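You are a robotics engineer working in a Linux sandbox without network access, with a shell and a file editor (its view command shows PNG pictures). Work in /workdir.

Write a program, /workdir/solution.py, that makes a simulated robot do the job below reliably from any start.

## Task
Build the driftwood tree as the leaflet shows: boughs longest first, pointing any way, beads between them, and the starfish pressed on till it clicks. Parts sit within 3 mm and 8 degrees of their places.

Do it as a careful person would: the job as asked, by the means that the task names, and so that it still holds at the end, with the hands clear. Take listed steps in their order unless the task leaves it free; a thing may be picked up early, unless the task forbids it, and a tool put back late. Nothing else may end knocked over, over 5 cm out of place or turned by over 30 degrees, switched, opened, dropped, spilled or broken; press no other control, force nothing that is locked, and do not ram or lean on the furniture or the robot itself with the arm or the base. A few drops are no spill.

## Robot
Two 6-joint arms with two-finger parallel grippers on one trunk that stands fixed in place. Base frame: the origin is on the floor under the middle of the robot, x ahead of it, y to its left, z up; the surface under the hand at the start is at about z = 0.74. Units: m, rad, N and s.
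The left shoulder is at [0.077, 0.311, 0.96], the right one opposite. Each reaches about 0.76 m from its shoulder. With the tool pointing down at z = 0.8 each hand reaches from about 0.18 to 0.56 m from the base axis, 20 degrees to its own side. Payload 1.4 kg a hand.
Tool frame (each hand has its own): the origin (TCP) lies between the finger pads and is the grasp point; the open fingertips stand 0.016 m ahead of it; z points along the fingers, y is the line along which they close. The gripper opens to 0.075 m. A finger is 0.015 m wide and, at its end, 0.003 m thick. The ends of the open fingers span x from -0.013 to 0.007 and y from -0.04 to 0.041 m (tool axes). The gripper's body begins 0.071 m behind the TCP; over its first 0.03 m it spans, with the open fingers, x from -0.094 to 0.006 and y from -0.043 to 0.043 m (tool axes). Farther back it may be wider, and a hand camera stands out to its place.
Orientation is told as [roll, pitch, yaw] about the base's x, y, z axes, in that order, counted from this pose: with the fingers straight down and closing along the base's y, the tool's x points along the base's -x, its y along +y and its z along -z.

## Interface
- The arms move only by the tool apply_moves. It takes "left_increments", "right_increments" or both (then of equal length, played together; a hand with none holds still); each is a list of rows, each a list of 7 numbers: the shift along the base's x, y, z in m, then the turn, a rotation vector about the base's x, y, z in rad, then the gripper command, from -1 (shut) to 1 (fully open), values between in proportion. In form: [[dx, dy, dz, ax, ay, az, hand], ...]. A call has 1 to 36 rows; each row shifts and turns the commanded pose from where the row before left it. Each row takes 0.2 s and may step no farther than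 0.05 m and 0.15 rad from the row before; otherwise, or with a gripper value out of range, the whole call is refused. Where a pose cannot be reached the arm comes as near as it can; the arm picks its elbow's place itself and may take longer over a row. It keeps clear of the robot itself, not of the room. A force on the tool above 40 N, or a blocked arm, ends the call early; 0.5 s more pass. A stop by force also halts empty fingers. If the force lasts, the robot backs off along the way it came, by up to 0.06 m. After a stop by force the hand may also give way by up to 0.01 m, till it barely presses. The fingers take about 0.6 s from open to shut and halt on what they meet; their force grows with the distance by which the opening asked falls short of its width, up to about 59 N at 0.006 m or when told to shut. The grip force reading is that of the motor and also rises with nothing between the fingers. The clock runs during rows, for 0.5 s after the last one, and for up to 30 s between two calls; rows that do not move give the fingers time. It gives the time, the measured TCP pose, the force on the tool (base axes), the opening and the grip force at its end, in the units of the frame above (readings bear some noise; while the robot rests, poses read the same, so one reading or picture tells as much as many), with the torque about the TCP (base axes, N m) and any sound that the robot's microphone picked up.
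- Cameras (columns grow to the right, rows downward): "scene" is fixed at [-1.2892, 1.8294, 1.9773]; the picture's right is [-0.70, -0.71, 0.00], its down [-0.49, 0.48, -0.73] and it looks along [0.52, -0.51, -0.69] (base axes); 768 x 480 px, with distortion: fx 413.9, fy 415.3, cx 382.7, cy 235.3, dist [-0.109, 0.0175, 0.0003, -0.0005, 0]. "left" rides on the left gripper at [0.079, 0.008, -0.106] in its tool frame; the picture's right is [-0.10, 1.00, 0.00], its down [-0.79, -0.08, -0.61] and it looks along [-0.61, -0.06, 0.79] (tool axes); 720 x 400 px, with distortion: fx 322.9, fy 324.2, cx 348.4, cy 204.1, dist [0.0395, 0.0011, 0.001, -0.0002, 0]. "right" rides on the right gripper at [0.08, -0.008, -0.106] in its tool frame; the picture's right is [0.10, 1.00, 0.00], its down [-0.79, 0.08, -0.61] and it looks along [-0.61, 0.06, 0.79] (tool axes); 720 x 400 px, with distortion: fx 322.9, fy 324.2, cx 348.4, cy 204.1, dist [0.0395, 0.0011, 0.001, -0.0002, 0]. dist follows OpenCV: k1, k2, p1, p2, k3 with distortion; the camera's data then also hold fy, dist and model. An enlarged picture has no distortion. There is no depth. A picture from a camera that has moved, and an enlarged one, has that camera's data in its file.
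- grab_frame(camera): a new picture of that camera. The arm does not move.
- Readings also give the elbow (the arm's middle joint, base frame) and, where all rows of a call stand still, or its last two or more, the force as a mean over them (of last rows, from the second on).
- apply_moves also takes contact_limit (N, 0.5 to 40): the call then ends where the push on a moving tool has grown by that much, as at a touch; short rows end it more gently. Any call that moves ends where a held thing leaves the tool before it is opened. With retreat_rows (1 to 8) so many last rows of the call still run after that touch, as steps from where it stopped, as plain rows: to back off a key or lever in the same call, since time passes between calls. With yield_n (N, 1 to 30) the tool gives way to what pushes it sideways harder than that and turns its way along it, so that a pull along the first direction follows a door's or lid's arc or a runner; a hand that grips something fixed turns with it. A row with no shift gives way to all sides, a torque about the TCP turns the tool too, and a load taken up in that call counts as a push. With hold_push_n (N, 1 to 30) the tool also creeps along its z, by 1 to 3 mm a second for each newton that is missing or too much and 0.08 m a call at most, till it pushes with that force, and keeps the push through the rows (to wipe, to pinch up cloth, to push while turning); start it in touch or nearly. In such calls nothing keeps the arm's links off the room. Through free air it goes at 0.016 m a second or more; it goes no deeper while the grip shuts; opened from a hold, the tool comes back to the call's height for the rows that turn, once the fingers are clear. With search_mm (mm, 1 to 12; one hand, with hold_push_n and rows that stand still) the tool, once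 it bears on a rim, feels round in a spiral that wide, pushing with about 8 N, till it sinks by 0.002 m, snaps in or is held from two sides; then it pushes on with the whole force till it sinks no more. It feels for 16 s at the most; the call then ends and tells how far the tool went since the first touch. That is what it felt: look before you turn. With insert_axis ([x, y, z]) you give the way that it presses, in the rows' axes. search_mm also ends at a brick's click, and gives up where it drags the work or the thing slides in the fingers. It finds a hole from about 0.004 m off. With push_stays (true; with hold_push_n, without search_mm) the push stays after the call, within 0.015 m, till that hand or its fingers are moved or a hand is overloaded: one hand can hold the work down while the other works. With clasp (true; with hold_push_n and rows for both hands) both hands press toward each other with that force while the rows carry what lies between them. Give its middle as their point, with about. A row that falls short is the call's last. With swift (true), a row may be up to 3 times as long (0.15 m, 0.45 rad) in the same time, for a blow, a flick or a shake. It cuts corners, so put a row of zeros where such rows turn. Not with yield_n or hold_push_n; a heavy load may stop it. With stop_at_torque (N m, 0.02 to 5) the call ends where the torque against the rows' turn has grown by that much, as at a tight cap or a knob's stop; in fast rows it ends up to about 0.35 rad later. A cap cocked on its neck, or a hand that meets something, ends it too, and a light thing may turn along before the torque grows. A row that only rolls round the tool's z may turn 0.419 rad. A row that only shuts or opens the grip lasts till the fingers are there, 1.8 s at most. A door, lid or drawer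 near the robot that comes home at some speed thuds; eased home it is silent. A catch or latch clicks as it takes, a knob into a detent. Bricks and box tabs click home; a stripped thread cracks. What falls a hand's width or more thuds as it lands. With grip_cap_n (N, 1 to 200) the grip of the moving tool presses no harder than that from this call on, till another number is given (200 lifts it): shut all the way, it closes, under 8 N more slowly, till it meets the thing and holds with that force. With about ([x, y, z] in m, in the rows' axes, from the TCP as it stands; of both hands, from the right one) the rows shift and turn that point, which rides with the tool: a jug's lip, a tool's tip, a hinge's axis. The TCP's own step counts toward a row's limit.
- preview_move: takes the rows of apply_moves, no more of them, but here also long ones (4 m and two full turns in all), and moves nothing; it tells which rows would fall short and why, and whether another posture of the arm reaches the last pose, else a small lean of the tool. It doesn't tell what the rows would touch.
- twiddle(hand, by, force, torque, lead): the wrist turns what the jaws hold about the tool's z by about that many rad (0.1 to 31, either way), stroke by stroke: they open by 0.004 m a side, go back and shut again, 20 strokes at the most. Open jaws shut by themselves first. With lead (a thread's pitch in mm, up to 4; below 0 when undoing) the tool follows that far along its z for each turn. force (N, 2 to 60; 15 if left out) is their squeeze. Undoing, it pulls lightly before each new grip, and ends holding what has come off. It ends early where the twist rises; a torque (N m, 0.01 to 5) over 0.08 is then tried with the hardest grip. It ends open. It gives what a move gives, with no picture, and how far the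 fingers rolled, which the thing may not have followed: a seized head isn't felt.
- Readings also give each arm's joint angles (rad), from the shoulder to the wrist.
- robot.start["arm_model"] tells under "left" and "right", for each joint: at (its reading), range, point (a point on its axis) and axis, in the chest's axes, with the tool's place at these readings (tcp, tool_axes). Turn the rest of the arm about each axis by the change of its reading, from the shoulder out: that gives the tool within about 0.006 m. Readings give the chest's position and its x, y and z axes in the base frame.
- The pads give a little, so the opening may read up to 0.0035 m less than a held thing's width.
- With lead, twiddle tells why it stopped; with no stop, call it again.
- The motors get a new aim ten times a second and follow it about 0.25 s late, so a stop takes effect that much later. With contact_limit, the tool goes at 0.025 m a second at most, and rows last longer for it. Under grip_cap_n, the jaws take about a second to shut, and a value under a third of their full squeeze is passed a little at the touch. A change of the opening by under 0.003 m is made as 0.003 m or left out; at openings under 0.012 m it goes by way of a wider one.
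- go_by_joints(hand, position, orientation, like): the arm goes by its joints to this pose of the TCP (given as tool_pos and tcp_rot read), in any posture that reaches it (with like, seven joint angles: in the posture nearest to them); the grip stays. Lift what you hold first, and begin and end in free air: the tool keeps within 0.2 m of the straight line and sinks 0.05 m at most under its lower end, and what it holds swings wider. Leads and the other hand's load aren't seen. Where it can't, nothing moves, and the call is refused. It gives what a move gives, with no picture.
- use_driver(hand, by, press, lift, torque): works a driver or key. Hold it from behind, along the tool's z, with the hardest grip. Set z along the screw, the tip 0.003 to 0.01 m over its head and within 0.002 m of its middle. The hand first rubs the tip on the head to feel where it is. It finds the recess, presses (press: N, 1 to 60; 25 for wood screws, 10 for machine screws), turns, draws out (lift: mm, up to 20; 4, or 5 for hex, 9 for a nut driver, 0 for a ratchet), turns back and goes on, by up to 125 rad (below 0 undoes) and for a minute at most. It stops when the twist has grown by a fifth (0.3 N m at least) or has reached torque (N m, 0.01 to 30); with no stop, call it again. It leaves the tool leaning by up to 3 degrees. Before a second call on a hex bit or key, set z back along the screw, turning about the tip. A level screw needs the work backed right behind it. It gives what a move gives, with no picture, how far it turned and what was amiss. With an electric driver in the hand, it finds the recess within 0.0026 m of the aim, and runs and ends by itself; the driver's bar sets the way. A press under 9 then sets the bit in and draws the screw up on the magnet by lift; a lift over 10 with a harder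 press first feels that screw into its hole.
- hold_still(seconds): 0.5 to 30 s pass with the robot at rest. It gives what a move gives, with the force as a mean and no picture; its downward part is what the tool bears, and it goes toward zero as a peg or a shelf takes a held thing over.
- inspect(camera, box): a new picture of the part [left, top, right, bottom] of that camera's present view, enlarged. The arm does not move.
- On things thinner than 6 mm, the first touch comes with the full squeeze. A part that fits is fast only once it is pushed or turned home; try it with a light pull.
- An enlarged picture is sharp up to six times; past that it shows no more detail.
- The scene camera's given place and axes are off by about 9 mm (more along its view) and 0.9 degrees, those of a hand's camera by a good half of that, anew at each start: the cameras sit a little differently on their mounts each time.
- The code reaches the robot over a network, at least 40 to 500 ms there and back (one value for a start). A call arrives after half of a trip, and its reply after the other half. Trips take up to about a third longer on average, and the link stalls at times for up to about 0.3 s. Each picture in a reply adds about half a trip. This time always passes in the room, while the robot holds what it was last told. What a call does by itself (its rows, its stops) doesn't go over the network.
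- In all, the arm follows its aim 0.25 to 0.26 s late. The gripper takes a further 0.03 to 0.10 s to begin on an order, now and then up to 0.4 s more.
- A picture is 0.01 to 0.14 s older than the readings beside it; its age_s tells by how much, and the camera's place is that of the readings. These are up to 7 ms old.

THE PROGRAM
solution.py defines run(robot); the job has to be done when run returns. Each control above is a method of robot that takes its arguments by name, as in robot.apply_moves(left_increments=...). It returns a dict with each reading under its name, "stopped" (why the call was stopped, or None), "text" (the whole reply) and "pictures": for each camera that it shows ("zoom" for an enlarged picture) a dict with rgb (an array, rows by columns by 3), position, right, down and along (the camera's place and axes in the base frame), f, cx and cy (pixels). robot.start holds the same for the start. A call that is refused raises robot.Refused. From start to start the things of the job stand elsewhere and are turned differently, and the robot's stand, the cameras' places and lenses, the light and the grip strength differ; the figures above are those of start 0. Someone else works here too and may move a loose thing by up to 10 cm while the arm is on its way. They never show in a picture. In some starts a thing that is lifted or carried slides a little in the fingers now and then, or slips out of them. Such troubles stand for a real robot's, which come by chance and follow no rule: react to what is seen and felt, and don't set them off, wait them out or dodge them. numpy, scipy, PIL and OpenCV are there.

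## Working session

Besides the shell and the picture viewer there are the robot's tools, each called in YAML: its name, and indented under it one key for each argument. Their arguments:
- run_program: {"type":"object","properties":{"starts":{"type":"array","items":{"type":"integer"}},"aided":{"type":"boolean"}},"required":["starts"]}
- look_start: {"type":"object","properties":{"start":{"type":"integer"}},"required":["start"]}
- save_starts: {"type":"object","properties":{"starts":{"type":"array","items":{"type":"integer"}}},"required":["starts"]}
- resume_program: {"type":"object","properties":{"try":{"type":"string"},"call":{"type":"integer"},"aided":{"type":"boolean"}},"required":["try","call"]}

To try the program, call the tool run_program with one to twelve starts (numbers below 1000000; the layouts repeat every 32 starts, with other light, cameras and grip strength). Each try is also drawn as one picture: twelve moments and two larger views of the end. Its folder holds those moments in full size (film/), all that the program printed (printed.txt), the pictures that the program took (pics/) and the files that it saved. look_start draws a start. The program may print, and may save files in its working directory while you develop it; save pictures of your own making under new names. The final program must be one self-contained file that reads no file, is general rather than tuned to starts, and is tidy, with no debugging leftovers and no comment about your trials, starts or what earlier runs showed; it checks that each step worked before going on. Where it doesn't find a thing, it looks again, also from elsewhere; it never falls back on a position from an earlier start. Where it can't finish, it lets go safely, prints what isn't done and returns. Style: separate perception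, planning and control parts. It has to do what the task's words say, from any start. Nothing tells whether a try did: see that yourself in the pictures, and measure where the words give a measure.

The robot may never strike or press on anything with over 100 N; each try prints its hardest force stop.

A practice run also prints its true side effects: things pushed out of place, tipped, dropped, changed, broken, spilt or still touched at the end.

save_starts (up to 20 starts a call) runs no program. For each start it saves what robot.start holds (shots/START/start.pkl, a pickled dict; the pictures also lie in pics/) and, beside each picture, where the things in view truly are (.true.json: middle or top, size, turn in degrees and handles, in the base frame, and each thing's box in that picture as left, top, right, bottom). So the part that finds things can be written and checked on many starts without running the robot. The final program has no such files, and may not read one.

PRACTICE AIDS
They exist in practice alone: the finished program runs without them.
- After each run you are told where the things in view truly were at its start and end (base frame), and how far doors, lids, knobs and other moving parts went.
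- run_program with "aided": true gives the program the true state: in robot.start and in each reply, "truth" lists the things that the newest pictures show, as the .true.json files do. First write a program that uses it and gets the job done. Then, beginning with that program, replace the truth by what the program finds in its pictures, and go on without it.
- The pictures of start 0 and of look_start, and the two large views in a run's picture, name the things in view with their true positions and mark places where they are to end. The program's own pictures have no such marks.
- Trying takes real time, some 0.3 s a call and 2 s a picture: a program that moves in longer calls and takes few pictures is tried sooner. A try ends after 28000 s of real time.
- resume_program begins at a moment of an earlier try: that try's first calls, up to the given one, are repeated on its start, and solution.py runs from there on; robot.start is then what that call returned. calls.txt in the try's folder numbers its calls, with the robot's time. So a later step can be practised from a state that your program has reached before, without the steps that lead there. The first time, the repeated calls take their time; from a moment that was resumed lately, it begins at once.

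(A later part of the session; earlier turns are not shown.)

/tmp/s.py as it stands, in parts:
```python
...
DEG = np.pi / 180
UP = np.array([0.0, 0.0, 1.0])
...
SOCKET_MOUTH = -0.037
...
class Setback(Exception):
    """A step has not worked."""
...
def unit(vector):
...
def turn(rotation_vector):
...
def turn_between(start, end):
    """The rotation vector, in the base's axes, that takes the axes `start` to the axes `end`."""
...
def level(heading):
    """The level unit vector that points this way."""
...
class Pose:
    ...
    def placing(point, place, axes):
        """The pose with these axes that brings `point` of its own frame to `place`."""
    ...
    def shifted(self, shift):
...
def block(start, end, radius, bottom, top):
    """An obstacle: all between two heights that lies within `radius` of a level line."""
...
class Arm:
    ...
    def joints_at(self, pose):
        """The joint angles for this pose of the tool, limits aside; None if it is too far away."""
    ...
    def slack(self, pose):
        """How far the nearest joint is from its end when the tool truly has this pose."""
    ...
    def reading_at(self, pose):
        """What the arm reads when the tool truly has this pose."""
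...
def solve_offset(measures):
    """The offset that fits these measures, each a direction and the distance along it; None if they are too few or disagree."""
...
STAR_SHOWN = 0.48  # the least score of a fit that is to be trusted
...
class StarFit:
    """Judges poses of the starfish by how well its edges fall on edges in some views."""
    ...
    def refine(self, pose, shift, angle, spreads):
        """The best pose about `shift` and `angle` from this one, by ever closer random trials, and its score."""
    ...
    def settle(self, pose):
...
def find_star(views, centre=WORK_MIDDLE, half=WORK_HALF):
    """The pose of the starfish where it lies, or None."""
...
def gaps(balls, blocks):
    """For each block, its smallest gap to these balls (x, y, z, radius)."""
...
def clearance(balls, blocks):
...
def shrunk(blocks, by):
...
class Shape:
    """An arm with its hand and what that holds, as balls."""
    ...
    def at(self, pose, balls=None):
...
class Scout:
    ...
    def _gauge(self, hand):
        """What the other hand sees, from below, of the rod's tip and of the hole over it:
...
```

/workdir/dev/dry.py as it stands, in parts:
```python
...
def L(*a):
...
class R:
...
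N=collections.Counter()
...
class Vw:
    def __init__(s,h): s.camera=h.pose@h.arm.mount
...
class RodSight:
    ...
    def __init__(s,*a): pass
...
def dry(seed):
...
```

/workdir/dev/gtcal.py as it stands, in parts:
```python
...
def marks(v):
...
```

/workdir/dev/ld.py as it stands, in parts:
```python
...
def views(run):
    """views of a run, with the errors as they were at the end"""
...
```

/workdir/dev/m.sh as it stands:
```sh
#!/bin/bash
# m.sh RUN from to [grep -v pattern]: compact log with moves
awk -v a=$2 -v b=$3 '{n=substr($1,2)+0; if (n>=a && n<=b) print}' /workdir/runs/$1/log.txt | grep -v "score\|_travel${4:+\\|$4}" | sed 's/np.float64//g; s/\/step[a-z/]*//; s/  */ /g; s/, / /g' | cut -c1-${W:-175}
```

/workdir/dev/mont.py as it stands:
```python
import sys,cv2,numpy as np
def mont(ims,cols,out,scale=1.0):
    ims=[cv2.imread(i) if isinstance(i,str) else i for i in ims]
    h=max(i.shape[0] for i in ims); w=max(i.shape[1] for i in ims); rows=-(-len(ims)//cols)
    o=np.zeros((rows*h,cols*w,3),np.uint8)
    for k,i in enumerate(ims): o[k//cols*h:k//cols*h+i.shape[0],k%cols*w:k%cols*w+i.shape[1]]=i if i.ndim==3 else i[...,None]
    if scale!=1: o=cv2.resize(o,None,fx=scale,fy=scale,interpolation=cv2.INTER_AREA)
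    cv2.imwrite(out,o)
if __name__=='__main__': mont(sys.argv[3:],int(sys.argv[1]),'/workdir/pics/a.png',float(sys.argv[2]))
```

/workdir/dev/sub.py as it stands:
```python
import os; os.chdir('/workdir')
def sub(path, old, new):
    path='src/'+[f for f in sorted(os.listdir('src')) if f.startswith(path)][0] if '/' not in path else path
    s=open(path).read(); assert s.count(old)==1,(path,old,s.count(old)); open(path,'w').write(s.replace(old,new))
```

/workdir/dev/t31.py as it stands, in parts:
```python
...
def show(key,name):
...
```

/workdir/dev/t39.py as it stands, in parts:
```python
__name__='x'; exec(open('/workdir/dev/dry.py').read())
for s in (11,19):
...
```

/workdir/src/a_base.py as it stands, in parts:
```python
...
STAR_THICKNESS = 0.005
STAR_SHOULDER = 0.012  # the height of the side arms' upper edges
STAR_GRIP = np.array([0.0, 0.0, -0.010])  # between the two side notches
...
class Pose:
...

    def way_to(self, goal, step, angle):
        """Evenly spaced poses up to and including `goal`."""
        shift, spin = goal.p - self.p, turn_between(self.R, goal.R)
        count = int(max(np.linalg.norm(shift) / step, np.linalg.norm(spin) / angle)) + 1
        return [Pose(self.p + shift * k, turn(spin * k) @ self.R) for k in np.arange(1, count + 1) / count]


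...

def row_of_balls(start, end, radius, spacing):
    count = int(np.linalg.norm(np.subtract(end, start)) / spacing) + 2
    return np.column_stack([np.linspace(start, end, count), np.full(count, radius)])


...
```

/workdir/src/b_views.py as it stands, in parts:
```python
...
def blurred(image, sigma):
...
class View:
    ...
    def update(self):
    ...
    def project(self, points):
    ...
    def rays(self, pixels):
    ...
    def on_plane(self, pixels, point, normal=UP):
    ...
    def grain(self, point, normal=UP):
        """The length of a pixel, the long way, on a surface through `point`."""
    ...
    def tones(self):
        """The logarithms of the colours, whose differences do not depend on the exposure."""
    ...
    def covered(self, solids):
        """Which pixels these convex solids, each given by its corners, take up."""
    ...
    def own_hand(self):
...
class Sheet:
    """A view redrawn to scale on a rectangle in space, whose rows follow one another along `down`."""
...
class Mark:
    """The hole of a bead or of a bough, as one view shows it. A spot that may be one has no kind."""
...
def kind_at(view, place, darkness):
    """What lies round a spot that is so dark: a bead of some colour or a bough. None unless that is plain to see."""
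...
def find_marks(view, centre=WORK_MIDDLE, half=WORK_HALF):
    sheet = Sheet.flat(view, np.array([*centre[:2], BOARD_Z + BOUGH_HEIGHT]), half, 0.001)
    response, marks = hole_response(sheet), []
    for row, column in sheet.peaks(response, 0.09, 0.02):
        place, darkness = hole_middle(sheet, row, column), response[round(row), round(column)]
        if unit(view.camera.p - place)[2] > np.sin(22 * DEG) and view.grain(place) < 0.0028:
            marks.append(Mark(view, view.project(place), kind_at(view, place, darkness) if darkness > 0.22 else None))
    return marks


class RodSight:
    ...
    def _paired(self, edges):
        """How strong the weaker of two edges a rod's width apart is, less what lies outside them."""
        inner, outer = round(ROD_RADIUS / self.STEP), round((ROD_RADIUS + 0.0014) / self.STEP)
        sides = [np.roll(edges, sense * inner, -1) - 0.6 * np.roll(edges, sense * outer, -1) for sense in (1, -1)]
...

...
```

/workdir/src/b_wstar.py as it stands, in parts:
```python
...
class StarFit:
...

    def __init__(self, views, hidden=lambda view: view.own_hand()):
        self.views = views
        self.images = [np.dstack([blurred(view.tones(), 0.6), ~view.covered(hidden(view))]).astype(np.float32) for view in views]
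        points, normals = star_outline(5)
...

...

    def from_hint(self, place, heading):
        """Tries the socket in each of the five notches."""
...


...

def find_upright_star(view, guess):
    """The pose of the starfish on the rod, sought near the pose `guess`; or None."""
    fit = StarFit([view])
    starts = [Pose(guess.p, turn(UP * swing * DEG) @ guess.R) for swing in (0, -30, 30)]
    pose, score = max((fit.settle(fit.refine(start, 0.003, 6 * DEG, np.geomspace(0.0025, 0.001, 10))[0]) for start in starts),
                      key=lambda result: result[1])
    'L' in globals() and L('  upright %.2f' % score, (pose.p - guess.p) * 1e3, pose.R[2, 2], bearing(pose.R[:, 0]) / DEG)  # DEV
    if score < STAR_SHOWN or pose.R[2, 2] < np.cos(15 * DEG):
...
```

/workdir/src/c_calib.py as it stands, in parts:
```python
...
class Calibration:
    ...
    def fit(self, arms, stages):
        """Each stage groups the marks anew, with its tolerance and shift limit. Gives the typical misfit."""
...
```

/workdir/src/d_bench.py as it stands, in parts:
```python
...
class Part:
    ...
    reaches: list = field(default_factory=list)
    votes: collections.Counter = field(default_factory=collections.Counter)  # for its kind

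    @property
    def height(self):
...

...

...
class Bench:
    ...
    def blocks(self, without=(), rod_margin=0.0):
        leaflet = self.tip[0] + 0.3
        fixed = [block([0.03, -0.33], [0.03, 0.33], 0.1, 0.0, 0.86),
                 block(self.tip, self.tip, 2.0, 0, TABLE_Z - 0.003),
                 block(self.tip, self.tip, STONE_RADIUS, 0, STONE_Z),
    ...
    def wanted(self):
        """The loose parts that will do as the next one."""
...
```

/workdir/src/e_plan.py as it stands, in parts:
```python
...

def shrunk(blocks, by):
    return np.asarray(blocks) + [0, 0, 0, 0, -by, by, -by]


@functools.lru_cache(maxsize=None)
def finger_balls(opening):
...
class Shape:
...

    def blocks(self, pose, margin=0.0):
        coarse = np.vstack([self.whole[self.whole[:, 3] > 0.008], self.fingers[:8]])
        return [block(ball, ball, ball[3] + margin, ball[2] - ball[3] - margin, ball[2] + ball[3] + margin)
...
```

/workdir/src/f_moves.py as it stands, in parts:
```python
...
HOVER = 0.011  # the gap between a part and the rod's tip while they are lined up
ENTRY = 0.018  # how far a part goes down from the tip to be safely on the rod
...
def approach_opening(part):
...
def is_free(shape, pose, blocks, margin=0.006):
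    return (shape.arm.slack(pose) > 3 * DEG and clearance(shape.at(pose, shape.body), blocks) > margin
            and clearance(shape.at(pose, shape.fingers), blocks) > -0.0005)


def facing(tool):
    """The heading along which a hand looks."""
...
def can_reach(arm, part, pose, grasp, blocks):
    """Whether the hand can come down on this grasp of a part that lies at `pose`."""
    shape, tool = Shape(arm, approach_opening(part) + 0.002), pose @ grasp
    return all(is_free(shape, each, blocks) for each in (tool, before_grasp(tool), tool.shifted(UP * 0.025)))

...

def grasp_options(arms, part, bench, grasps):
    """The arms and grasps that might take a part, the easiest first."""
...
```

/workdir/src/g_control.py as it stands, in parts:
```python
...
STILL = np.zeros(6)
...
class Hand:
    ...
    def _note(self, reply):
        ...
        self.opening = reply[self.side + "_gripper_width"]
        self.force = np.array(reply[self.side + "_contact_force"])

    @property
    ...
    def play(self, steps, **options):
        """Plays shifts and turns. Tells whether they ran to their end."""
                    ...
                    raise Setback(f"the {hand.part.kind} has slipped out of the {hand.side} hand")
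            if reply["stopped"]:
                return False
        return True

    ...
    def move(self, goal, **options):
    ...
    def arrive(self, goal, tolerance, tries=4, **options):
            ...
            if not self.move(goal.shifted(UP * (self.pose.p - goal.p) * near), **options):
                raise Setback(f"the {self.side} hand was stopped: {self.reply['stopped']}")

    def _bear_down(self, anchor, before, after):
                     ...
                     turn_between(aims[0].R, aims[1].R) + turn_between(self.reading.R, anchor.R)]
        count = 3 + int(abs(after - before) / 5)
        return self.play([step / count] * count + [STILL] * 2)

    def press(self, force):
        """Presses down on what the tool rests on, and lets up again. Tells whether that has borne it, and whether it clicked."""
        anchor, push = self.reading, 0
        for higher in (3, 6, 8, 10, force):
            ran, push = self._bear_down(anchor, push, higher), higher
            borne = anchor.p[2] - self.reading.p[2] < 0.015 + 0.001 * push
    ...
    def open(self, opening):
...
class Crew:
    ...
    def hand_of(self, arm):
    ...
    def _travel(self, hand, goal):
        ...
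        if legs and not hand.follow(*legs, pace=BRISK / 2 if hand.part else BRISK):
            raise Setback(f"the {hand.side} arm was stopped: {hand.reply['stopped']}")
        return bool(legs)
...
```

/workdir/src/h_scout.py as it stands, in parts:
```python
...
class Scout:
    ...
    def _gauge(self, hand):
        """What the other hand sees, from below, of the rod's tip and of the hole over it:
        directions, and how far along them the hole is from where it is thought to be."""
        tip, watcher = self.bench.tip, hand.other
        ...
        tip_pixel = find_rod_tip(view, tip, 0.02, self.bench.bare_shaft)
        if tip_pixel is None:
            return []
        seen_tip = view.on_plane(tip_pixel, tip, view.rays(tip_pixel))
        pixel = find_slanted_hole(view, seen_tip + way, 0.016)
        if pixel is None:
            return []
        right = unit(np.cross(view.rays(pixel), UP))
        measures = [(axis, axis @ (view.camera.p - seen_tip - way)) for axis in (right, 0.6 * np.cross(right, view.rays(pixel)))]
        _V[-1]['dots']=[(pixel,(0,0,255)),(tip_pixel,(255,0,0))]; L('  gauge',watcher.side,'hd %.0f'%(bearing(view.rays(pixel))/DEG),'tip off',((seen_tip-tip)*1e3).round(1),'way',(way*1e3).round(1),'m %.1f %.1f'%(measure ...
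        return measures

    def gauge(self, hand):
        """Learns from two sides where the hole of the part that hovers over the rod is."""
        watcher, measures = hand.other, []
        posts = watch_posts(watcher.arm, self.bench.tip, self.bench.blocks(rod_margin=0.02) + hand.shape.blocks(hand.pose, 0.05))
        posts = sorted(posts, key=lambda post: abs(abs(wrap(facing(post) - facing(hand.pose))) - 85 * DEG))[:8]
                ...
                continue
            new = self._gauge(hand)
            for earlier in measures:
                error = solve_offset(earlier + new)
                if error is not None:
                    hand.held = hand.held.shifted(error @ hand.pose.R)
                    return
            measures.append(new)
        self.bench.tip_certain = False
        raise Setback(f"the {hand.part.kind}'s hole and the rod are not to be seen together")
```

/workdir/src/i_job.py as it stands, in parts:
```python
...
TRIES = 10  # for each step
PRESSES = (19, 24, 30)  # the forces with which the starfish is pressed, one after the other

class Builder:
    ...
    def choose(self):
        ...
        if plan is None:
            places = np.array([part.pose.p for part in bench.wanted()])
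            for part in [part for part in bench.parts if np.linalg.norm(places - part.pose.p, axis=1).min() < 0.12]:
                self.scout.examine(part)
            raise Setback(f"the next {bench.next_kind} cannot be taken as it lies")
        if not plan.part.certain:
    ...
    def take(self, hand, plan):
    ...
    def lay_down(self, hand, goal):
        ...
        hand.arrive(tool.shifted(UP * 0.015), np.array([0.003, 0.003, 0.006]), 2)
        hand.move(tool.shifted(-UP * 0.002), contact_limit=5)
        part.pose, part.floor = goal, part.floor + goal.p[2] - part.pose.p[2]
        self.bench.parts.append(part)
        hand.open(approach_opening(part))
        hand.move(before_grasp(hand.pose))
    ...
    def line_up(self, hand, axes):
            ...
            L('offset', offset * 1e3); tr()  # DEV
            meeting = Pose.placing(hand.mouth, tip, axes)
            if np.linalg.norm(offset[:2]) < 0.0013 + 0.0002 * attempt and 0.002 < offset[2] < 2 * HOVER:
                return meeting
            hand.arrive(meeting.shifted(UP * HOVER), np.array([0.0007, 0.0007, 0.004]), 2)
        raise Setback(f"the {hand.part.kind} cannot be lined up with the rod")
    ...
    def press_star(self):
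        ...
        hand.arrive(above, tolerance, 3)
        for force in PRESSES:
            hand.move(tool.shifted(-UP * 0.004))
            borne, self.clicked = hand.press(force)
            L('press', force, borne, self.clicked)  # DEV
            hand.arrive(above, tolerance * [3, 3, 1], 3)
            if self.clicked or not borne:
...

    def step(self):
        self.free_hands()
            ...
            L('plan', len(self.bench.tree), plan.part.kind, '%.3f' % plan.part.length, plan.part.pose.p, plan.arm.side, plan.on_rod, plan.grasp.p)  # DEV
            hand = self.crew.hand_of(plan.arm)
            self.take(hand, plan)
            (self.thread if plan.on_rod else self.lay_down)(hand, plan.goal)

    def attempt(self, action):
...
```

```bash
cd /workdir; W=250 dev/m.sh 033_start9 524 537; W=330 dev/m.sh 033_start38 579 590;  W=200 dev/m.sh 033_start51 594 603; grep -n "^58[3-5]\b" runs/033_start38/calls.txt | cut -c1-400
```

```text
[524] mv l 2 open/press_star d [0. 0. 0.] p [0.3593 0.2148 1.009] F [0.0 -0.4 -1.5] w 0.026 0.1
[526] mv l 15 arrive/press_star d [ 70.5 -12.1 -0.4] p [0.4729 0.1905 1.0389] F [0.0 -0.1 -0.4] w 0.026 0.1
[527] mv l 8 press_star d [ -0.2 -0.1 -15. ] p [0.4756 0.1899 1.031] F [-1.2 0.2 0.8] w 0.026 0.1
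[528] mv l 5 _bear_down/press/press_star d [ -5.2 1.8 -28.8] p [0.4749 0.1898 1.0295] F [0.8 0.0 3.8] w 0.026 0.0
[529] mv l 5 _bear_down/press/press_star d [ -6.8 2.7 -28.1] p [0.4751 0.1902 1.0282] F [0.8 0.5 5.7] w 0.026 0.1
[530] mv l 5 _bear_down/press/press_star d [ -5.8 1.8 -18.3] p [0.4756 0.1912 1.0265] F [-1.5 0.4 8.4] w 0.026 0.5
[531] mv l 5 _bear_down/press/press_star d [ -7.3 1.1 -17.7] p [0.4753 0.1907 1.0247] F [-0.5 -0.4 10.5] w 0.026 0.2
[532] mv l 6 _bear_down/press/press_star d [-43.7 14. -72.6] p [0.4756 0.1909 1.0304] F [-2.3 0.4 2.1] w 0.026 0.1 heard: snap stopped in row 6 (left hand): the arm was blocked (hand on something outside); the commanded pose is now the measured one
[532] press 19 True True
[533] mv l 7 arrive/press_star d [-2.9 -0.5 9.6] p [0.4713 0.1902 1.0281] F [0.4 0.2 0.6] w 0.026 0.0
[534] mv l 7 arrive/press_star d [ 1.4 0.2 11.9] p [0.4715 0.1896 1.0345] F [-0.4 0.7 0.1] w 0.026 0.1
[535] mv l 5 arrive/press_star d [1.2 0.8 5.5] p [0.4719 0.1904 1.0393] F [0.9 -0.4 -1.0] w 0.026 0.1
[536] mv l 15 press_star d [-68.6 11.8 1.1] p [0.4047 0.2022 1.0428] F [0.1 0.7 0.1] w 0.026 0.0
[537] cpu 72.524033188
[580] mv l 15 arrive/press_star d [ 68.5 -12.1 -0.1] p [0.5437 0.14 1.0137] F [-1.4 0.7 -0.4] w 0.0256 0.1
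[581] mv l 3 arrive/press_star d [0.6 1.4 0. ] p [0.5444 0.1412 1.0137] F [-0.6 1.1 0.0] w 0.0256 0.1
[582] mv l 8 press_star d [ -0.3 0.2 -18.2] p [0.5461 0.1408 0.9998] F [0.1 0.2 1.3] w 0.0256 0.0
[583] mv l 5 _bear_down/press/press_star d [ -7.6 2.9 -30.3] p [0.5463 0.1412 0.9988] F [-0.4 0.4 4.1] w 0.0256 0.1
[584] mv l 5 _bear_down/press/press_star d [-10. 3.4 -29.4] p [0.5483 0.1402 1.006] F [-1.0 0.0 -0.8] w 0.0256 0.0 stopped in row 5 (left hand): the arm was blocked (hand on something outside); the commanded pose is now the measured one
[584] press 19 True False
[585] mv l 7 arrive/press_star d [-4. 1.2 5.4] p [0.542 0.1424 1.001] F [-0.2 0.3 0.4] w 0.0256 0.1
[586] mv l 7 arrive/press_star d [ 2.3 -1. 10.4] p [0.5443 0.1415 1.0104] F [-0.8 0.5 0.4] w 0.0256 0.1
[587] mv l 8 press_star d [ -0.2 -0.1 -14.9] p [0.5448 0.1416 1.0018] F [0.2 -0.6 0.3] w 0.0256 0.1
[588] mv l 5 _bear_down/press/press_star d [ -7.5 2.9 -30.3] p [0.544 0.1419 0.9992] F [0.3 -1.0 3.1] w 0.0256 0.0
[589] mv l 5 _bear_down/press/press_star d [ -9. 3.5 -29.2] p [0.5461 0.1413 1.0059] F [-0.5 0.7 -0.2] w 0.0256 0.1 stopped in row 5 (left hand): the arm was blocked (hand on something outside); the commanded pose is now the measured one
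[589] press 24 True False
[590] mv l 6 arrive/press_star d [-1.8 0.1 5.5] p [0.5425 0.1415 1.0013] F [0.7 -0.6 -0.1] w 0.0256 0.0
[594] mv l 15 arrive/press_star d [ 67.2 -23.6 -0. ] p [0.51 0.0853 1.0603] F [-1.1 0.0 0.6] w 0.0263 0.2
[595] mv l 3 arrive/press_star d [ 0.3 1.1 -0. ] p [0.5108 0.0861 1.0604] F [-1.1 0.7 -1.0] w 0.0263 0.1
[596] mv l 8 press_star d [ -0.7 0.1 -17. ] p [0.5096 0.086 1.0497] F [-0.3 0.7 0.6] w 0.0263 0.0
[597] mv l 5 _bear_down/press/press_star d [ -3.2 2.1 -31. ] p [0.5105 0.0859 1.0478] F [-0.2 1.0 4.2] w 0.0263 0.0
[598] mv l 5 _bear_down/press/press_star d [ -6.3 3.5 -30.4] p [0.5106 0.0863 1.0456] F [-1.1 0.1 6.5] w 0.0263 0.0
[599] mv l 5 _bear_down/press/press_star d [ -5.9 2.7 -19.8] p [0.51 0.0859 1.0443] F [-0.7 -0.3 9.0] w 0.0263 0.1
[600] mv l 5 _bear_down/press/press_star d [ -6.3 3.7 -19.4] p [0.5082 0.0855 1.0426] F [1.4 0.1 10.0] w 0.0263 0.0
[601] mv l 6 _bear_down/press/press_star d [-35.8 23. -80.1] p [0.508 0.0849 1.0485] F [-2.6 1.2 2.7] w 0.0263 0.1 heard: snap stopped in row 6 (left hand): the arm was blocked (hand on something outs
[601] press 19 True True
[602] mv l 7 arrive/press_star d [ 2.3 1.5 10.9] p [0.5105 0.0847 1.0478] F [0.3 0.2 0.6] w 0.0263 0.0
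[603] mv l 7 arrive/press_star d [-0.2 1.7 11.6] p [0.5095 0.0872 1.0505] F [0.6 -1.1 0.6] w 0.0263 0.0
583:583 1575.5 s apply_moves
584:584 1577.8 s apply_moves
585:585 1579.7 s apply_moves
```

```bash
cd /workdir; cat > /tmp/ed.py <<'EOF'
exec(open('/workdir/dev/sub.py').read())
# 1 low marks
sub('b_views','''        if unit(view.camera.p - place)[2] > np.sin(22 * DEG) and view.grain(place) < 0.0028:
            marks.append(Mark(view, view.project(place), kind_at(view, place, darkness) if darkness > 0.22 else None))
''','''        elevation = np.arcsin(unit(view.camera.p - place)[2])
        if elevation > 14 * DEG and view.grain(place) < 0.0028:
            is_plain = elevation > 22 * DEG and darkness > 0.22
            marks.append(Mark(view, view.project(place), kind_at(view, place, darkness) if is_plain else None))
''')
# 2 trunk
sub('a_','''def row_of_balls(''','''TRUNK = [block([0.065, -0.42], [0.065, 0.42], 0.1, 0.0, 0.843),  # with the room that the robot keeps round it
         *(block([0.06, y], [0.06, y], 0.06, 0.0, 1.0) for y in (0.3, -0.3))]


def row_of_balls(''')
sub('d_','''        fixed = [block([0.03, -0.33], [0.03, 0.33], 0.1, 0.0, 0.86),
''','''        fixed = [*shrunk(TRUNK, 0.008),
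''')
sub('e_','''def shrunk(blocks, by):
    return np.asarray(blocks) + [0, 0, 0, 0, -by, by, -by]


''','')
sub('a_','''TRUNK = [block(''','''def shrunk(blocks, by):
    return np.asarray(blocks) + [0, 0, 0, 0, -by, by, -by]


TRUNK = [block(''')
sub('f_','''            and clearance(shape.at(pose, shape.fingers), blocks) > -0.0005)
''','''            and clearance(shape.at(pose, shape.fingers), blocks) > -0.0005 and shape.clears_trunk(pose))
''')
sub('e_','''    def blocks(self, pose, margin=0.0):
''','''    def clears_trunk(self, pose):
        """The robot judges that by its readings."""
        return clearance(self.at(self.arm.reading_at(pose), self.body), TRUNK) > 0.006

    def blocks(self, pose, margin=0.0):
''')
sub('g_','''            if reply["stopped"]:
                return False
''','''            if self.hindrance:
                return False
''')
sub('g_','''        self.force = np.array(reply[self.side + "_contact_force"])
''','''        self.hindrance = reply.get("stopped") or ("out of reach" if "out of reach" in reply.get("text", "") else None)
''')
sub('g_','''raise Setback(f"the {self.side} hand was stopped: {self.reply['stopped']}")''','''raise Setback(f"the {self.side} hand was stopped: {self.hindrance}")''')
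sub('g_','''raise Setback(f"the {hand.side} arm was stopped: {hand.reply['stopped']}")''','''raise Setback(f"the {hand.side} arm was stopped: {hand.hindrance}")''')
sub('i_','''        hand.move(tool.shifted(-UP * 0.002), contact_limit=5)
''','''        hand.move(tool.shifted(-UP * 0.002), contact_limit=5)
        if hand.pose.p[2] > tool.p[2] + 0.012 and goal is not part.pose:
            raise Setback(f"the {part.kind} does not get down to the table")
''')
# failures
sub('d_','''    votes: collections.Counter = field(default_factory=collections.Counter)  # for its kind
''','''    votes: collections.Counter = field(default_factory=collections.Counter)  # for its kind
    failures: list = field(default_factory=list)  # arms, and poses of their tools, with which it could not be moved
''')
sub('a_','''    def way_to(self, goal, step, angle):''','''    def is_near(self, other, distance, angle):
        return np.linalg.norm(other.p - self.p) < distance and np.linalg.norm(turn_between(self.R, other.R)) < angle

    def way_to(self, goal, step, angle):''')
sub('f_','''    """Whether the hand can come down on this grasp of a part that lies at `pose`."""
    shape, tool = Shape(arm, approach_opening(part) + 0.002), pose @ grasp
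    return all(''','''    """Whether the hand can come down on this grasp of a part that lies at `pose`, and has not failed there twice."""
    shape, tool = Shape(arm, approach_opening(part) + 0.002), pose @ grasp
    failures = sum(by is arm and tool.is_near(failed, 0.012, 12 * DEG) for by, failed in part.failures)
    return failures < 2 and all(''')
sub('i_','''            hand = self.crew.hand_of(plan.arm)
            self.take(hand, plan)
            (self.thread if plan.on_rod else self.lay_down)(hand, plan.goal)
''','''            self.carry_out(plan)
''')
sub('i_','''    def step(self):''','''    def carry_out(self, plan):
        hand = self.crew.hand_of(plan.arm)
        try:
            self.take(hand, plan)
            (self.thread if plan.on_rod else self.lay_down)(hand, plan.goal)
        except Setback:
            plan.part.failures += [(plan.arm, pose @ plan.grasp) for pose in (plan.part.pose, plan.goal)]
            raise

    def step(self):''')
sub('i_','''            places = np.array([part.pose.p for part in bench.wanted()])
''','''            places = np.array([part.pose.p for part in bench.wanted()])
            for part in bench.parts:
                part.failures.clear()
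''')
# 3 press
sub('g_','''        count = 3 + int(abs(after - before) / 5)
        return self.play([step / count] * count + [STILL] * 2)

    def press(self, force):
        """Presses down on what the tool rests on, and lets up again. Tells whether that has borne it, and whether it clicked."""
        anchor, push = self.reading, 0
        for higher in (3, 6, 8, 10, force):
''','''        count = max(3, int(abs(after - before) / 3.5) + 1)
        return self.play([step / count] * count + [STILL])

    def press(self, forces):
        """Presses down on what the tool rests on with these forces in turn till it clicks, and lets up again.
        Tells whether that has borne it, and whether it clicked."""
        anchor, push = self.reading, 0
        for higher in forces:
''')
sub('i_','''PRESSES = (19, 24, 30)  # the forces with which the starfish is pressed, one after the other''',
'''PRESSES = ((3, 6, 9, 12, 15, 18, 22, 26, 30), (4, 12, 21, 30))  # the forces of a slow press on the starfish, and of a brisk one''')
sub('i_','''        for force in PRESSES:
            hand.move(tool.shifted(-UP * 0.004))
            borne, self.clicked = hand.press(force)
            L('press', force, borne, self.clicked)  # DEV
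''','''        for forces in PRESSES:
            hand.move(tool.shifted(-UP * 0.004))
            borne, self.clicked = hand.press(forces)
            L('press', forces, borne, self.clicked)  # DEV
''')
# 4 star lean
sub('b_wstar','''    def __init__(self, views, hidden=lambda view: view.own_hand()):
        self.views = views
        self.images = [np.dstack([blurred(view.tones(), 0.6), ~view.covered(hidden(view))])''','''    def __init__(self, views):
        self.views = views
        self.images = [np.dstack([blurred(view.tones(), 0.6), ~view.covered(view.own_hand())])''')
sub('b_wstar','''    def from_hint(self, place, heading):''','''    def near(self, guess):
        return self.settle(self.refine(guess, 0.003, 7 * DEG, np.geomspace(0.0025, 0.001, 10))[0])

    def from_hint(self, place, heading):''')
sub('b_wstar','''    starts = [Pose(guess.p, turn(UP * swing * DEG) @ guess.R) for swing in (0, -30, 30)]
    pose, score = max((fit.settle(fit.refine(start, 0.003, 6 * DEG, np.geomspace(0.0025, 0.001, 10))[0]) for start in starts),
                      key=lambda result: result[1])
''','''    pose, score = max((fit.near(Pose(guess.p, turn(UP * swing * DEG) @ guess.R)) for swing in (0, -30, 30)), key=lambda result: result[1])
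''')
sub('b_wstar','''def find_upright_star(''','''def held_star_axes(marks, guess):
    """The axes of a starfish with about the pose `guess`, from the views in which these marks show its socket's mouth."""
    mouth = guess @ (UP * SOCKET_MOUTH)
    for mark in marks:
        mark.view.camera = mark.view.camera.shifted(mouth - mark.view.on_plane(mark.pixel, mouth, mark.view.rays(mark.pixel)))
    pose, score = StarFit([mark.view for mark in marks]).near(guess)
    L('  lean %.2f' % score, guess.R[:2, 2] / DEG, (pose.R @ turn([0, -STAR_BOW, 0]))[:2, 2] / DEG, 'mouth', (pose @ (UP * SOCKET_MOUTH) - mouth) * 1e3)  # DEV
    fits = score > STAR_SHOWN and np.linalg.norm(pose @ (UP * SOCKET_MOUTH) - mouth) < 0.002
    return pose.R @ turn([0, -STAR_BOW, 0]) if fits else guess.R


def find_upright_star(''')
sub('a_','''STAR_SHOULDER =''','''STAR_BOW = 2.5 * DEG  # by which the arms seem to lean forward from the socket's axis
STAR_SHOULDER =''')
sub('h_','''        """What the other hand sees, from below, of the rod's tip and of the hole over it:
        directions, and how far along them the hole is from where it is thought to be."""''','''        """What the other hand sees, from below, of the rod's tip and of the hole over it: the hole's mark, and
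        directions with how far along them the hole is from where it is thought to be. None unless both show."""''')
sub('h_','''        if tip_pixel is None:
            return []
''','''        if tip_pixel is None:
            return None
''')
sub('h_','''        if pixel is None:
            return []
''','''        if pixel is None:
            return None
''')
sub('h_','''        return measures

''','''        return Mark(view, pixel, hand.part.kind), measures

''')
sub('h_','''        """Learns from two sides where the hole of the part that hovers over the rod is."""
        watcher, measures = hand.other, []
''','''        """Learns from two sides where the hole of the part that hovers over the rod is, and how the starfish leans."""
        watcher, sightings = hand.other, []
''')
sub('h_','''            new = self._gauge(hand)
            for earlier in measures:
                error = solve_offset(earlier + new)
                if error is not None:
                    hand.held = hand.held.shifted(error @ hand.pose.R)
                    return
            measures.append(new)
''','''            sighting = self._gauge(hand)
            if sighting is None:
                continue
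            for mark, measures in sightings:
                error = solve_offset(measures + sighting[1])
                if error is not None:
                    hand.held = hand.held.shifted(error @ hand.pose.R)
                    if hand.part.kind == "star":
                        axes = held_star_axes([mark, sighting[0]], hand.pose @ hand.held)
                        hand.held = Pose.placing(UP * SOCKET_MOUTH, hand.mouth, hand.pose.R.T @ axes)
                    return
            sightings.append(sighting)
''')
sub('f_','''def grasp_options(''','''def righted(arm, axes, held, mouth, bench):
    """Tool axes near these with which a part that is `held` so goes on the rod as upright as the arm can manage."""
    lean = np.cross(axes @ held.R[:, 2], UP)
    for share in (1.0, 0.7, 0.4) if np.linalg.norm(lean) > 3.5 * DEG else ():
        tool = Pose.placing(mouth, bench.tip, turn(lean * share) @ axes)
        if all(is_free(Shape(arm, 0.04), tool.shifted(UP * rise), bench.blocks(), 0.004) for rise in (HOVER, -ENTRY)):
            return tool.R
    return axes


def grasp_options(''')
sub('i_','''            meeting = Pose.placing(hand.mouth, tip, axes)
            if np.linalg.norm(offset[:2]) < 0.0013 + 0.0002 * attempt and 0.002 < offset[2] < 2 * HOVER:
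                return meeting
''','''            axes = righted(hand.arm, axes, hand.held, hand.mouth, self.bench) if attempt < 3 else axes
            meeting = Pose.placing(hand.mouth, tip, axes)
            is_over = np.linalg.norm(offset[:2]) < 0.0013 + 0.0002 * attempt and 0.002 < offset[2] < 2 * HOVER
            if is_over and hand.pose.is_near(meeting, np.inf, 2.5 * DEG):
                return meeting
''')
EOF
python3 /tmp/ed.py; grep -n "\.force\b\|\.reply\b" src/*.py; grep -n "hidden" src/*.py; cat dev/dry.py
```

```text
src/g_control.py:36:        self.reply, self.reading = reply, read_pose(reply, self.side)
src/g_control.py:121:            clicked = any(sound in self.reply["text"] for sound in ("click", "snap"))
src/b_vheld.py:7:    return Sheet(view, centre, np.cross(sight, right), right, half, step, hidden=[])
src/b_views.py:76:    def __init__(self, view, centre, down, right, half, step, hidden=None):
src/b_views.py:85:        clear = ~view.covered(view.own_hand() if hidden is None else hidden)
src/b_views.py:89:    def flat(view, centre, half, step, heading=0.0, hidden=None):
src/b_views.py:90:        return Sheet(view, centre, level(heading), level(heading + np.pi / 2), half, step, hidden)
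src/b_views.py:231:    def __init__(self, view, guess, low, high, reach, hidden=None):
src/b_views.py:236:        sheet = Sheet(view, self.top - UP * (high - low) / 2, -UP, self.right, ((high - low) / 2, reach + 0.008), self.STEP, hidden)
"""kinematic dry run of the whole job; usage: dry.py "range(..)" (seed%20 = layout; seeds>=20 are shuffled and disturbed)"""
exec(open('/workdir/dev/p1.py').read().split("def sim")[0])
import types, collections
VERB=len(sys.argv)>2; LOG=[]
def L(*a):
    if VERB: print(*a)
def tr(): pass
def inventory(b): pass
def save(b): pass
class R:
    class Refused(Exception): pass
def _init(s,robot,side):
    s.robot,s.side=robot,side; s.arm=Arm(robot.start,side); s.other=None; s.part=s.held=None; s.opening=.075; s._p=rest_pose(side); s.reply={'stopped':None}
Hand.__init__=_init; Hand.pose=property(lambda s:s._p)
N=collections.Counter()
def _follow(s,*legs,**k): s._p=legs[-1][-1].shifted(rnd.normal(0,.0004,3)); N['mv']+=1; return True
Hand.follow=_follow
def _open(s,o): s.part=None; s.opening=o
def _close(s,part,f): s.part,s.held,s.opening=part,s.pose.inverse()@part.pose,.038 if part.kind=='star' else .022
Hand.open=_open; Hand.close_on=_close; Hand.press=lambda s,f:(True,True)
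class Vw:
    def __init__(s,h): s.camera=h.pose@h.arm.mount
def _look(s,points=None): N['pic']+=1; s.last=Vw(s); return s.last
Hand.look=_look
_la=Crew.look_at
def _lat(s,hand,*a):
    v=_la(s,hand,*a)
    if v is None: LOG.append('noview:'+sys._getframe(1).f_code.co_name[:9]+':'+sys._getframe(2).f_code.co_name[:6])
    return v
Crew.look_at=_lat
_tv=Crew._travel
def _trav(s,hand,goal):
    blocks=hand.other.shape.blocks(hand.other.pose,0.02); p0=hand.pose
    ok=_tv(s,hand,goal)
    if not ok and clearance(hand.shape.at(goal),blocks)>=.025:
        LOG.append('route%d%s'%(len(s.bench.tree),hand.side[0])); FAILS.append((hand.shape,p0,goal,blocks+s.bench.blocks(rod_margin=.02)))
    return ok
Crew._travel=_trav; FAILS=[]
Scout.sight=lambda s,part,view: view is not None
def _pl(*a):
    part,views=a[-2:]; part.certain=len(list(itertools.islice(views,3)))>1
    if part.kind=='star' and getattr(part,'moved',0): part.pose=lying_star(np.array([*part.pose.p[:2],.7475]),bearing(part.pose.R[:,2]),14*DEG); part.floor=TABLE_Z
Scout._place_hole=_pl; Scout._place_star=staticmethod(_pl)
Scout.search=lambda s,h,f: False
def _g(s,hand):
    ray=unit(s.bench.tip-hand.other.look().camera.p); right=unit(np.cross(ray,UP)); N['gauge']+=1; RAYS.append(bearing(ray))
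    return [(right,0),(.6*np.cross(right,ray),0)]
RAYS=[]; _ga=Scout.gauge
def _gau(s,hand):
    RAYS.clear(); _ga(s,hand); sp=np.ptp(RAYS)/DEG
    if sp<45: LOG.append('span%d%s:%.0f'%(len(s.bench.tree),hand.side[0],sp))
Scout.gauge=_gau
Scout._gauge=_g
class RodSight:
    found=True
    def __init__(s,*a): pass
    def foot(s,low): return low+.028
find_upright_star=lambda v,g:g
Scout.locate_rod=lambda s: setattr(s.bench,'tip_certain',True)
def free_at(b,part,pose):
    q=replace(part,pose=pose); balls=q.balls(); balls=np.column_stack([(pose@balls[:,:3])[:,:2],np.full(len(balls),.755),balls[:,3]])
    return clearance(balls,b.blocks([part])[2:4]+[x for p in b.parts if p is not part for x in p.blocks()])>.002 and balls[:,0].min()>.24
def shove(b,part,far,spin):
    for _ in range(30):
        d=level(rnd.uniform(0,7))*rnd.uniform(.3,1)*far; pose=Pose(part.pose.p+d,turn(UP*rnd.uniform(-spin,spin))@part.pose.R)
        if free_at(b,part,pose): part.pose=pose; LOG.append('<%s %s>'%(part.kind,(pose.p-b.tip)[:2].round(2))) if far>.05 else 0; return
def dry(seed):
    global rnd
    rnd=np.random.default_rng(seed); s=seed%20; arms,b,B=lay(s); r=R(); r.start=pickle.load(open(f'/workdir/shots/{s}/start.pkl','rb')); LOG.clear(); N.clear()
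    bl=Builder(r); bl.bench.__dict__.update(b.__dict__); b=bl.bench; b.tip_certain=bl.surveyed=True
    b.wanted=lambda: [p for p in b.parts if p is B[len(b.tree)//2]] if len(b.tree)%2==0 else [p for p in b.parts if p.kind==b.next_kind]
    when=-1
    if seed>=20:
        shove(b,[p for p in b.parts if p.kind=='star'][0],.025,np.pi); when=rnd.integers(0,32)
    ch=bl.choose
    def choose():
        nonlocal when
        if len(b.tree)==when: when=-1; shove(b,b.parts[rnd.integers(len(b.parts))],.1,.5)
        p=ch()
        p.part.moved=not p.on_rod
        if not p.on_rod: LOG.append('(relay %s@%d%s)'%(p.part.kind,len(b.tree),' ROT' if p.part.kind=='star' and abs(p.grasp.R[2,1])>.3 else ''))
        return p
    bl.choose=choose
    def attempt(a):
        try: a()
        except Setback as e: LOG.append('!%d %s'%(len(b.tree),str(e)[-28:]))
    bl.attempt=attempt; t0=time.time(); bl.build(); bl.clear_away()
    o=[k if len(g)==1 else '%s*%d'%(k,len(g)) for k,g in ((k,list(g)) for k,g in itertools.groupby(LOG))]
    print(seed,'OK' if bl.clicked else 'FAIL',N['gauge'],'%.0fs'%(time.time()-t0),' '.join(o)[:200],flush=True)
    return bl
if __name__=='__main__':
    for seed in eval(sys.argv[1]): dry(seed)
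```

```bash
cd /workdir; cat > /tmp/ed.py <<'EOF'
exec(open('/workdir/dev/sub.py').read())
sub('b_views','''heading=0.0, hidden=None):
        return Sheet(view, centre, level(heading), level(heading + np.pi / 2), half, step, hidden)''','''heading=0.0):
        return Sheet(view, centre, level(heading), level(heading + np.pi / 2), half, step)''')
sub('b_views','reach, hidden=None):','reach):')
sub('b_views','self.STEP, hidden)','self.STEP)')
s=open('/workdir/dev/dry.py').read()
s=s.replace("return [(right,0),(.6*np.cross(right,ray),0)]","return None,[(right,0),(.6*np.cross(right,ray),0)]\nheld_star_axes=lambda m,g: g.R@turn([0,-8*DEG*(N['lean']==0),0]) if not N.update(['lean']) else 0").replace("s.reply={'stopped':None}","s.hindrance=None")
s=s.replace("held_star_axes=lambda m,g: g.R@turn([0,-8*DEG*(N['lean']==0),0]) if not N.update(['lean']) else 0","""def held_star_axes(m,g):
    N['lean']+=1; LOG.append('lean%.0f'%(np.arccos(g.R[2,2])/DEG)) if N['lean']>1 else 0
    return g.R@turn([0,-9*DEG*(N['lean']==1),0])""")
open('/workdir/dev/dry.py','w').write(s)
EOF
python3 /tmp/ed.py; cat dev/dry.sh; (python3 dev/dry.py "range(0,10)" > /tmp/d0.txt 2>&1 & python3 dev/dry.py "range(10,20)" > /tmp/d1.txt 2>&1; wait); cat /tmp/d0.txt /tmp/d1.txt
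```

```text
#!/bin/bash
# dry.sh from to
cd /workdir; export OMP_NUM_THREADS=1
python3 dev/dry.py "range($1,$2,2)" > /tmp/a.txt 2>&1 &  python3 dev/dry.py "range($1+1,$2,2)" > /tmp/b.txt 2>&1; wait; cat /tmp/a.txt /tmp/b.txt | sort -n | cut -c1-${W:-170}
0 OK 34 35s (relay star@15) lean0
1 OK 34 38s lean5
2 OK 34 35s (relay star@15) lean0
3 OK 34 38s (relay star@15) lean3
4 OK 34 33s lean0
5 OK 34 32s lean0
6 OK 34 32s lean3
7 OK 34 35s lean5
8 OK 36 36s lean0
9 OK 34 37s lean3
10 OK 34 38s (relay bough@8) lean0
11 OK 32 47s (relay star@15 ROT)
12 OK 32 34s 
13 OK 36 38s lean0
14 OK 34 42s lean0
15 OK 34 34s lean5
16 OK 34 38s (relay bough@8) (relay bough@14) noview:look_down:take lean0
17 OK 34 34s lean0 span15r:40
18 OK 34 32s lean0
19 OK 34 35s (relay star@6)*2 lean0
```

```bash
cd /workdir; cat > dev/t45.py <<'EOF'
import sys; sys.argv=sys.argv[:1]
exec(open('/workdir/dev/dry.py').read().split("if __name__")[0])
_r=righted
def righted(arm,axes,held,mouth,bench):
    lean=np.cross(axes@held.R[:,2],UP)
    if np.linalg.norm(lean)>6*DEG:
        print('tip',bench.tip,arm.side,'pitch %.0f'%(np.arccos(-axes[2,2])/DEG),'facing %.0f'%(facing(Pose(UP,axes))/DEG))
        for share in (0,.4,.7,1):
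            tool=Pose.placing(mouth,bench.tip,turn(lean*share)@axes); sh=Shape(arm,.04)
            print('  ',share,[('%.0f'%(arm.slack(t)/DEG),'%.0f'%(1e3*clearance(sh.at(t,sh.body),bench.blocks())),gaps(sh.at(t,sh.body),bench.blocks()).argmin(),sh.clears_trunk(t)) for r in (HOVER,-ENTRY) for t in [tool.shifted(UP*r)]],np.degrees(arm.joints_at(tool)).round())
    return _r(arm,axes,held,mouth,bench)
for s in eval(os.environ['S']): dry(s)
EOF
export OMP_NUM_THREADS=1; (S="[11,1,7]" python3 dev/t45.py > /tmp/d0.txt 2>&1 & S="[12,15,3]" python3 dev/t45.py > /tmp/d1.txt 2>&1; wait); cat /tmp/d0.txt /tmp/d1.txt | sed 's/np.int64//g; s/np.//g'
```

```text
tip [0.39   0.1945 0.985 ] left pitch 90 facing -18
   0 [('10', '46', (1), True_), ('5', '24', (1), True_)] [ 18. -31. 167. -45.  90.  -0.]
   0.4 [('7', '31', (1), True_), ('2', '11', (1), False_)] [ 18. -29. 170. -55.  90.  -0.]
   0.7 [('5', '20', (1), True_), ('0', '3', (1), False_)] [ 18. -25. 172. -63.  90.  -0.]
   1 [('3', '11', (1), False_), ('-1', '-2', (1), False_)] [ 18. -21. 174. -72.  90.  -0.]
11 OK 32 42s (relay star@15 ROT)
tip [0.449  0.0645 0.985 ] right pitch 98 facing 43
   0 [('20', '30', (15), True_), ('13', '21', (13), True_)] [ 43.  21. 131. -70.  90.  -0.]
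   0.4 [('12', '22', (15), True_), ('5', '13', (13), True_)] [ 43.  23. 133. -78.  90.  -0.]
   0.7 [('7', '16', (15), True_), ('-0', '7', (13), True_)] [ 43.  26. 133. -83.  90.  -0.]
   1 [('1', '11', (15), True_), ('-6', '1', (13), True_)] [ 43.  28. 133. -89.  90.  -0.]
1 OK 34 35s lean5
tip [0.474 0.044 0.985] right pitch 98 facing 40
   0 [('20', '30', (15), True_), ('14', '21', (15), True_)] [ 40.  21. 130. -69.  90.   0.]
   0.4 [('13', '22', (15), True_), ('6', '13', (13), True_)] [ 40.  24. 131. -77.  90.   0.]
   0.7 [('7', '17', (15), True_), ('1', '7', (13), True_)] [ 40.  26. 132. -82.  90.   0.]
   1 [('2', '11', (15), True_), ('-5', '1', (13), True_)] [ 40.  29. 132. -88.  90.   0.]
7 OK 34 24s lean5
tip [0.476  0.0915 0.985 ] left pitch 98 facing -27
   0 [('16', '30', (17), True_), ('7', '30', (17), True_)] [ 27.   9. 148. -75.  90.   0.]
   0.4 [('7', '25', (17), True_), ('-2', '27', (17), True_)] [ 27.  13. 149. -83.  90.   0.]
   0.7 [('1', '21', (17), True_), ('-8', '23', (11), True_)] [ 27.  16. 150. -90.  90.   0.]
   1 [('-6', '17', (17), True_), ('-15', '17', (11), True_)] [ 27.  19. 150. -96.  90.   0.]
12 OK 32 31s 
tip [0.4465 0.0895 0.985 ] right pitch 98 facing 45
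   0 [('21', '32', (15), True_), ('15', '21', (15), True_)] [ 45.  23. 127. -69.  90.   0.]
   0.4 [('14', '24', (15), True_), ('7', '14', (13), True_)] [ 45.  26. 128. -76.  90.   0.]
   0.7 [('8', '18', (15), True_), ('2', '8', (13), True_)] [ 45.  28. 129. -81.  90.   0.]
   1 [('3', '12', (15), True_), ('-3', '3', (13), True_)] [ 45.  30. 129. -87.  90.   0.]
15 OK 34 32s lean5
tip [0.438 0.136 0.985] left pitch 90 facing -23
   0 [('22', '46', (17), True_), ('18', '42', (13), True_)] [ 23. -10. 155. -55.  90.   0.]
   0.4 [('19', '41', (17), True_), ('16', '34', (13), True_)] [ 23.  -7. 157. -64.  90.   0.]
   0.7 [('17', '36', (17), True_), ('8', '28', (13), True_)] [ 23.  -4. 159. -71.  90.   0.]
   1 [('13', '32', (17), True_), ('1', '22', (13), True_)] [ 23.  -1. 161. -79.  90.   0.]
3 OK 34 32s (relay star@15) lean3
```

```bash
cd /workdir; cat > dev/t46.py <<'EOF'
exec(open('/workdir/dev/ld.py').read())
def L(*a): pass
G=[]
for r in ('030_start0','030_start2','033_start9','033_start38','033_start48','033_start51','033_start43'):
    V=[v for v in views(r) if '_place_star' in v.who]
    for a,b,c in list(zip(V[::3],V[1::3],V[2::3]))[:3]:
        t=[t for t in c.truth if 'star' in t['name']][0]; G.append((r,(a,b,c),t))
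print(G[0][2])
pickle.dump(G,open('/workdir/dev/lying.pkl','wb'))
for r,vs,t in G:
    p=find_star(vs,np.array(t['centre']),(.07,.07)); o=[]
    for th,off in ((.005,0),(.004,.001),(.003,.001),(.003,.002)):
        STAR_THICKNESS=th; fit=StarFit(vs); fit.points=fit.points+[off,0,0]; q,sc=fit.settle(p)
        o.append('%.2f dip %4.1f roll %5.1f z%5.1f|'%(sc,-np.arcsin(q.R[2,2])/DEG,np.arcsin(q.R[2,1])/DEG,(q.p[2]-t['centre'][2])*1e3))
    STAR_THICKNESS=.005
    print(r[-2:],t['centre'],t['tilt'],*o)
EOF
python3 dev/t46.py
```

```text
{'name': 'starfish topper', 'centre': [0.43, -0.014, 0.756], 'size': [0.065, 0.024, 0.071], 'yaw': -100.0, 'tilt': 105, 'foot_top_z': [0.73, 0.781]}
t0 [0.43, -0.014, 0.756] 105 0.55 dip 16.6 roll  -2.8 z -0.3| 0.56 dip 17.4 roll  -3.4 z -0.7| 0.56 dip 16.5 roll  -2.7 z -0.1| 0.57 dip 16.9 roll  -4.4 z -0.7|
t0 [0.353, 0.006, 0.748] 104 0.56 dip 15.0 roll  -0.1 z -0.7| 0.57 dip 15.6 roll  -2.9 z -0.8| 0.57 dip 15.0 roll  -2.8 z -0.3| 0.59 dip 16.1 roll  -3.8 z -1.1|
t2 [0.434, -0.135, 0.756] 104 0.54 dip 14.2 roll  -4.0 z -3.0| 0.55 dip 15.1 roll  -3.2 z -2.1| 0.54 dip 14.6 roll  -3.7 z -1.8| 0.55 dip 15.2 roll  -3.0 z -2.1|
t2 [0.434, -0.135, 0.756] 104 0.54 dip 13.8 roll   0.4 z -1.1| 0.55 dip 14.4 roll  -2.5 z -1.4| 0.55 dip 14.2 roll   0.2 z -1.3| 0.56 dip 15.5 roll  -4.3 z -1.7|
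t2 [0.353, -0.14, 0.748] 104 0.59 dip 12.1 roll   7.2 z -0.6| 0.60 dip 12.8 roll   7.6 z -1.1| 0.60 dip 12.1 roll   7.3 z -0.6| 0.61 dip 12.5 roll   4.8 z -0.8|
t9 [0.331, 0.064, 0.748] 104 0.60 dip 12.7 roll -13.0 z  0.5| 0.61 dip 13.5 roll -12.5 z  0.0| 0.61 dip 12.7 roll -12.3 z  0.5| 0.61 dip 13.8 roll -12.6 z -0.2|
38 [0.383, -0.03, 0.751] 91 0.61 dip -1.3 roll -28.5 z  2.7| 0.61 dip -0.9 roll -29.1 z  2.4| 0.62 dip  0.1 roll -25.4 z  1.9| 0.61 dip -0.3 roll -28.7 z  2.1|
48 [0.399, -0.036, 0.752] 89 0.59 dip -6.9 roll -26.2 z  2.8| 0.60 dip -6.3 roll -27.0 z  2.5| 0.61 dip -4.0 roll -29.5 z  2.1| 0.60 dip -2.9 roll -30.9 z  1.8|
48 [0.399, -0.034, 0.752] 89 0.59 dip -7.8 roll -26.4 z  3.1| 0.60 dip -5.4 roll -28.1 z  2.2| 0.60 dip -5.6 roll -27.6 z  2.5| 0.60 dip -4.9 roll -27.8 z  1.8|
48 [0.4, -0.035, 0.752] 88 0.59 dip -7.2 roll -26.0 z  3.1| 0.60 dip -6.7 roll -26.3 z  2.6| 0.60 dip -6.9 roll -26.9 z  2.8| 0.60 dip -6.7 roll -27.1 z  2.1|
51 [0.475, -0.034, 0.754] 87 0.58 dip -5.4 roll  -6.2 z  1.5| 0.60 dip -4.5 roll  -6.2 z  1.8| 0.60 dip -4.8 roll  -6.4 z  2.1| 0.61 dip -3.8 roll  -5.9 z  1.3|
51 [0.35, 0.024, 0.748] 104 0.55 dip 12.2 roll  -9.9 z  0.7| 0.57 dip 14.2 roll  -8.4 z -0.2| 0.57 dip 11.9 roll  -9.9 z  0.8| 0.57 dip 14.6 roll  -8.3 z -0.6|
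43 [0.378, 0.073, 0.753] 114 0.55 dip 26.6 roll -14.1 z  1.2| 0.56 dip 29.2 roll -15.1 z  1.5| 0.57 dip 26.5 roll -14.1 z  1.0| 0.58 dip 25.4 roll -14.9 z -0.4|
```

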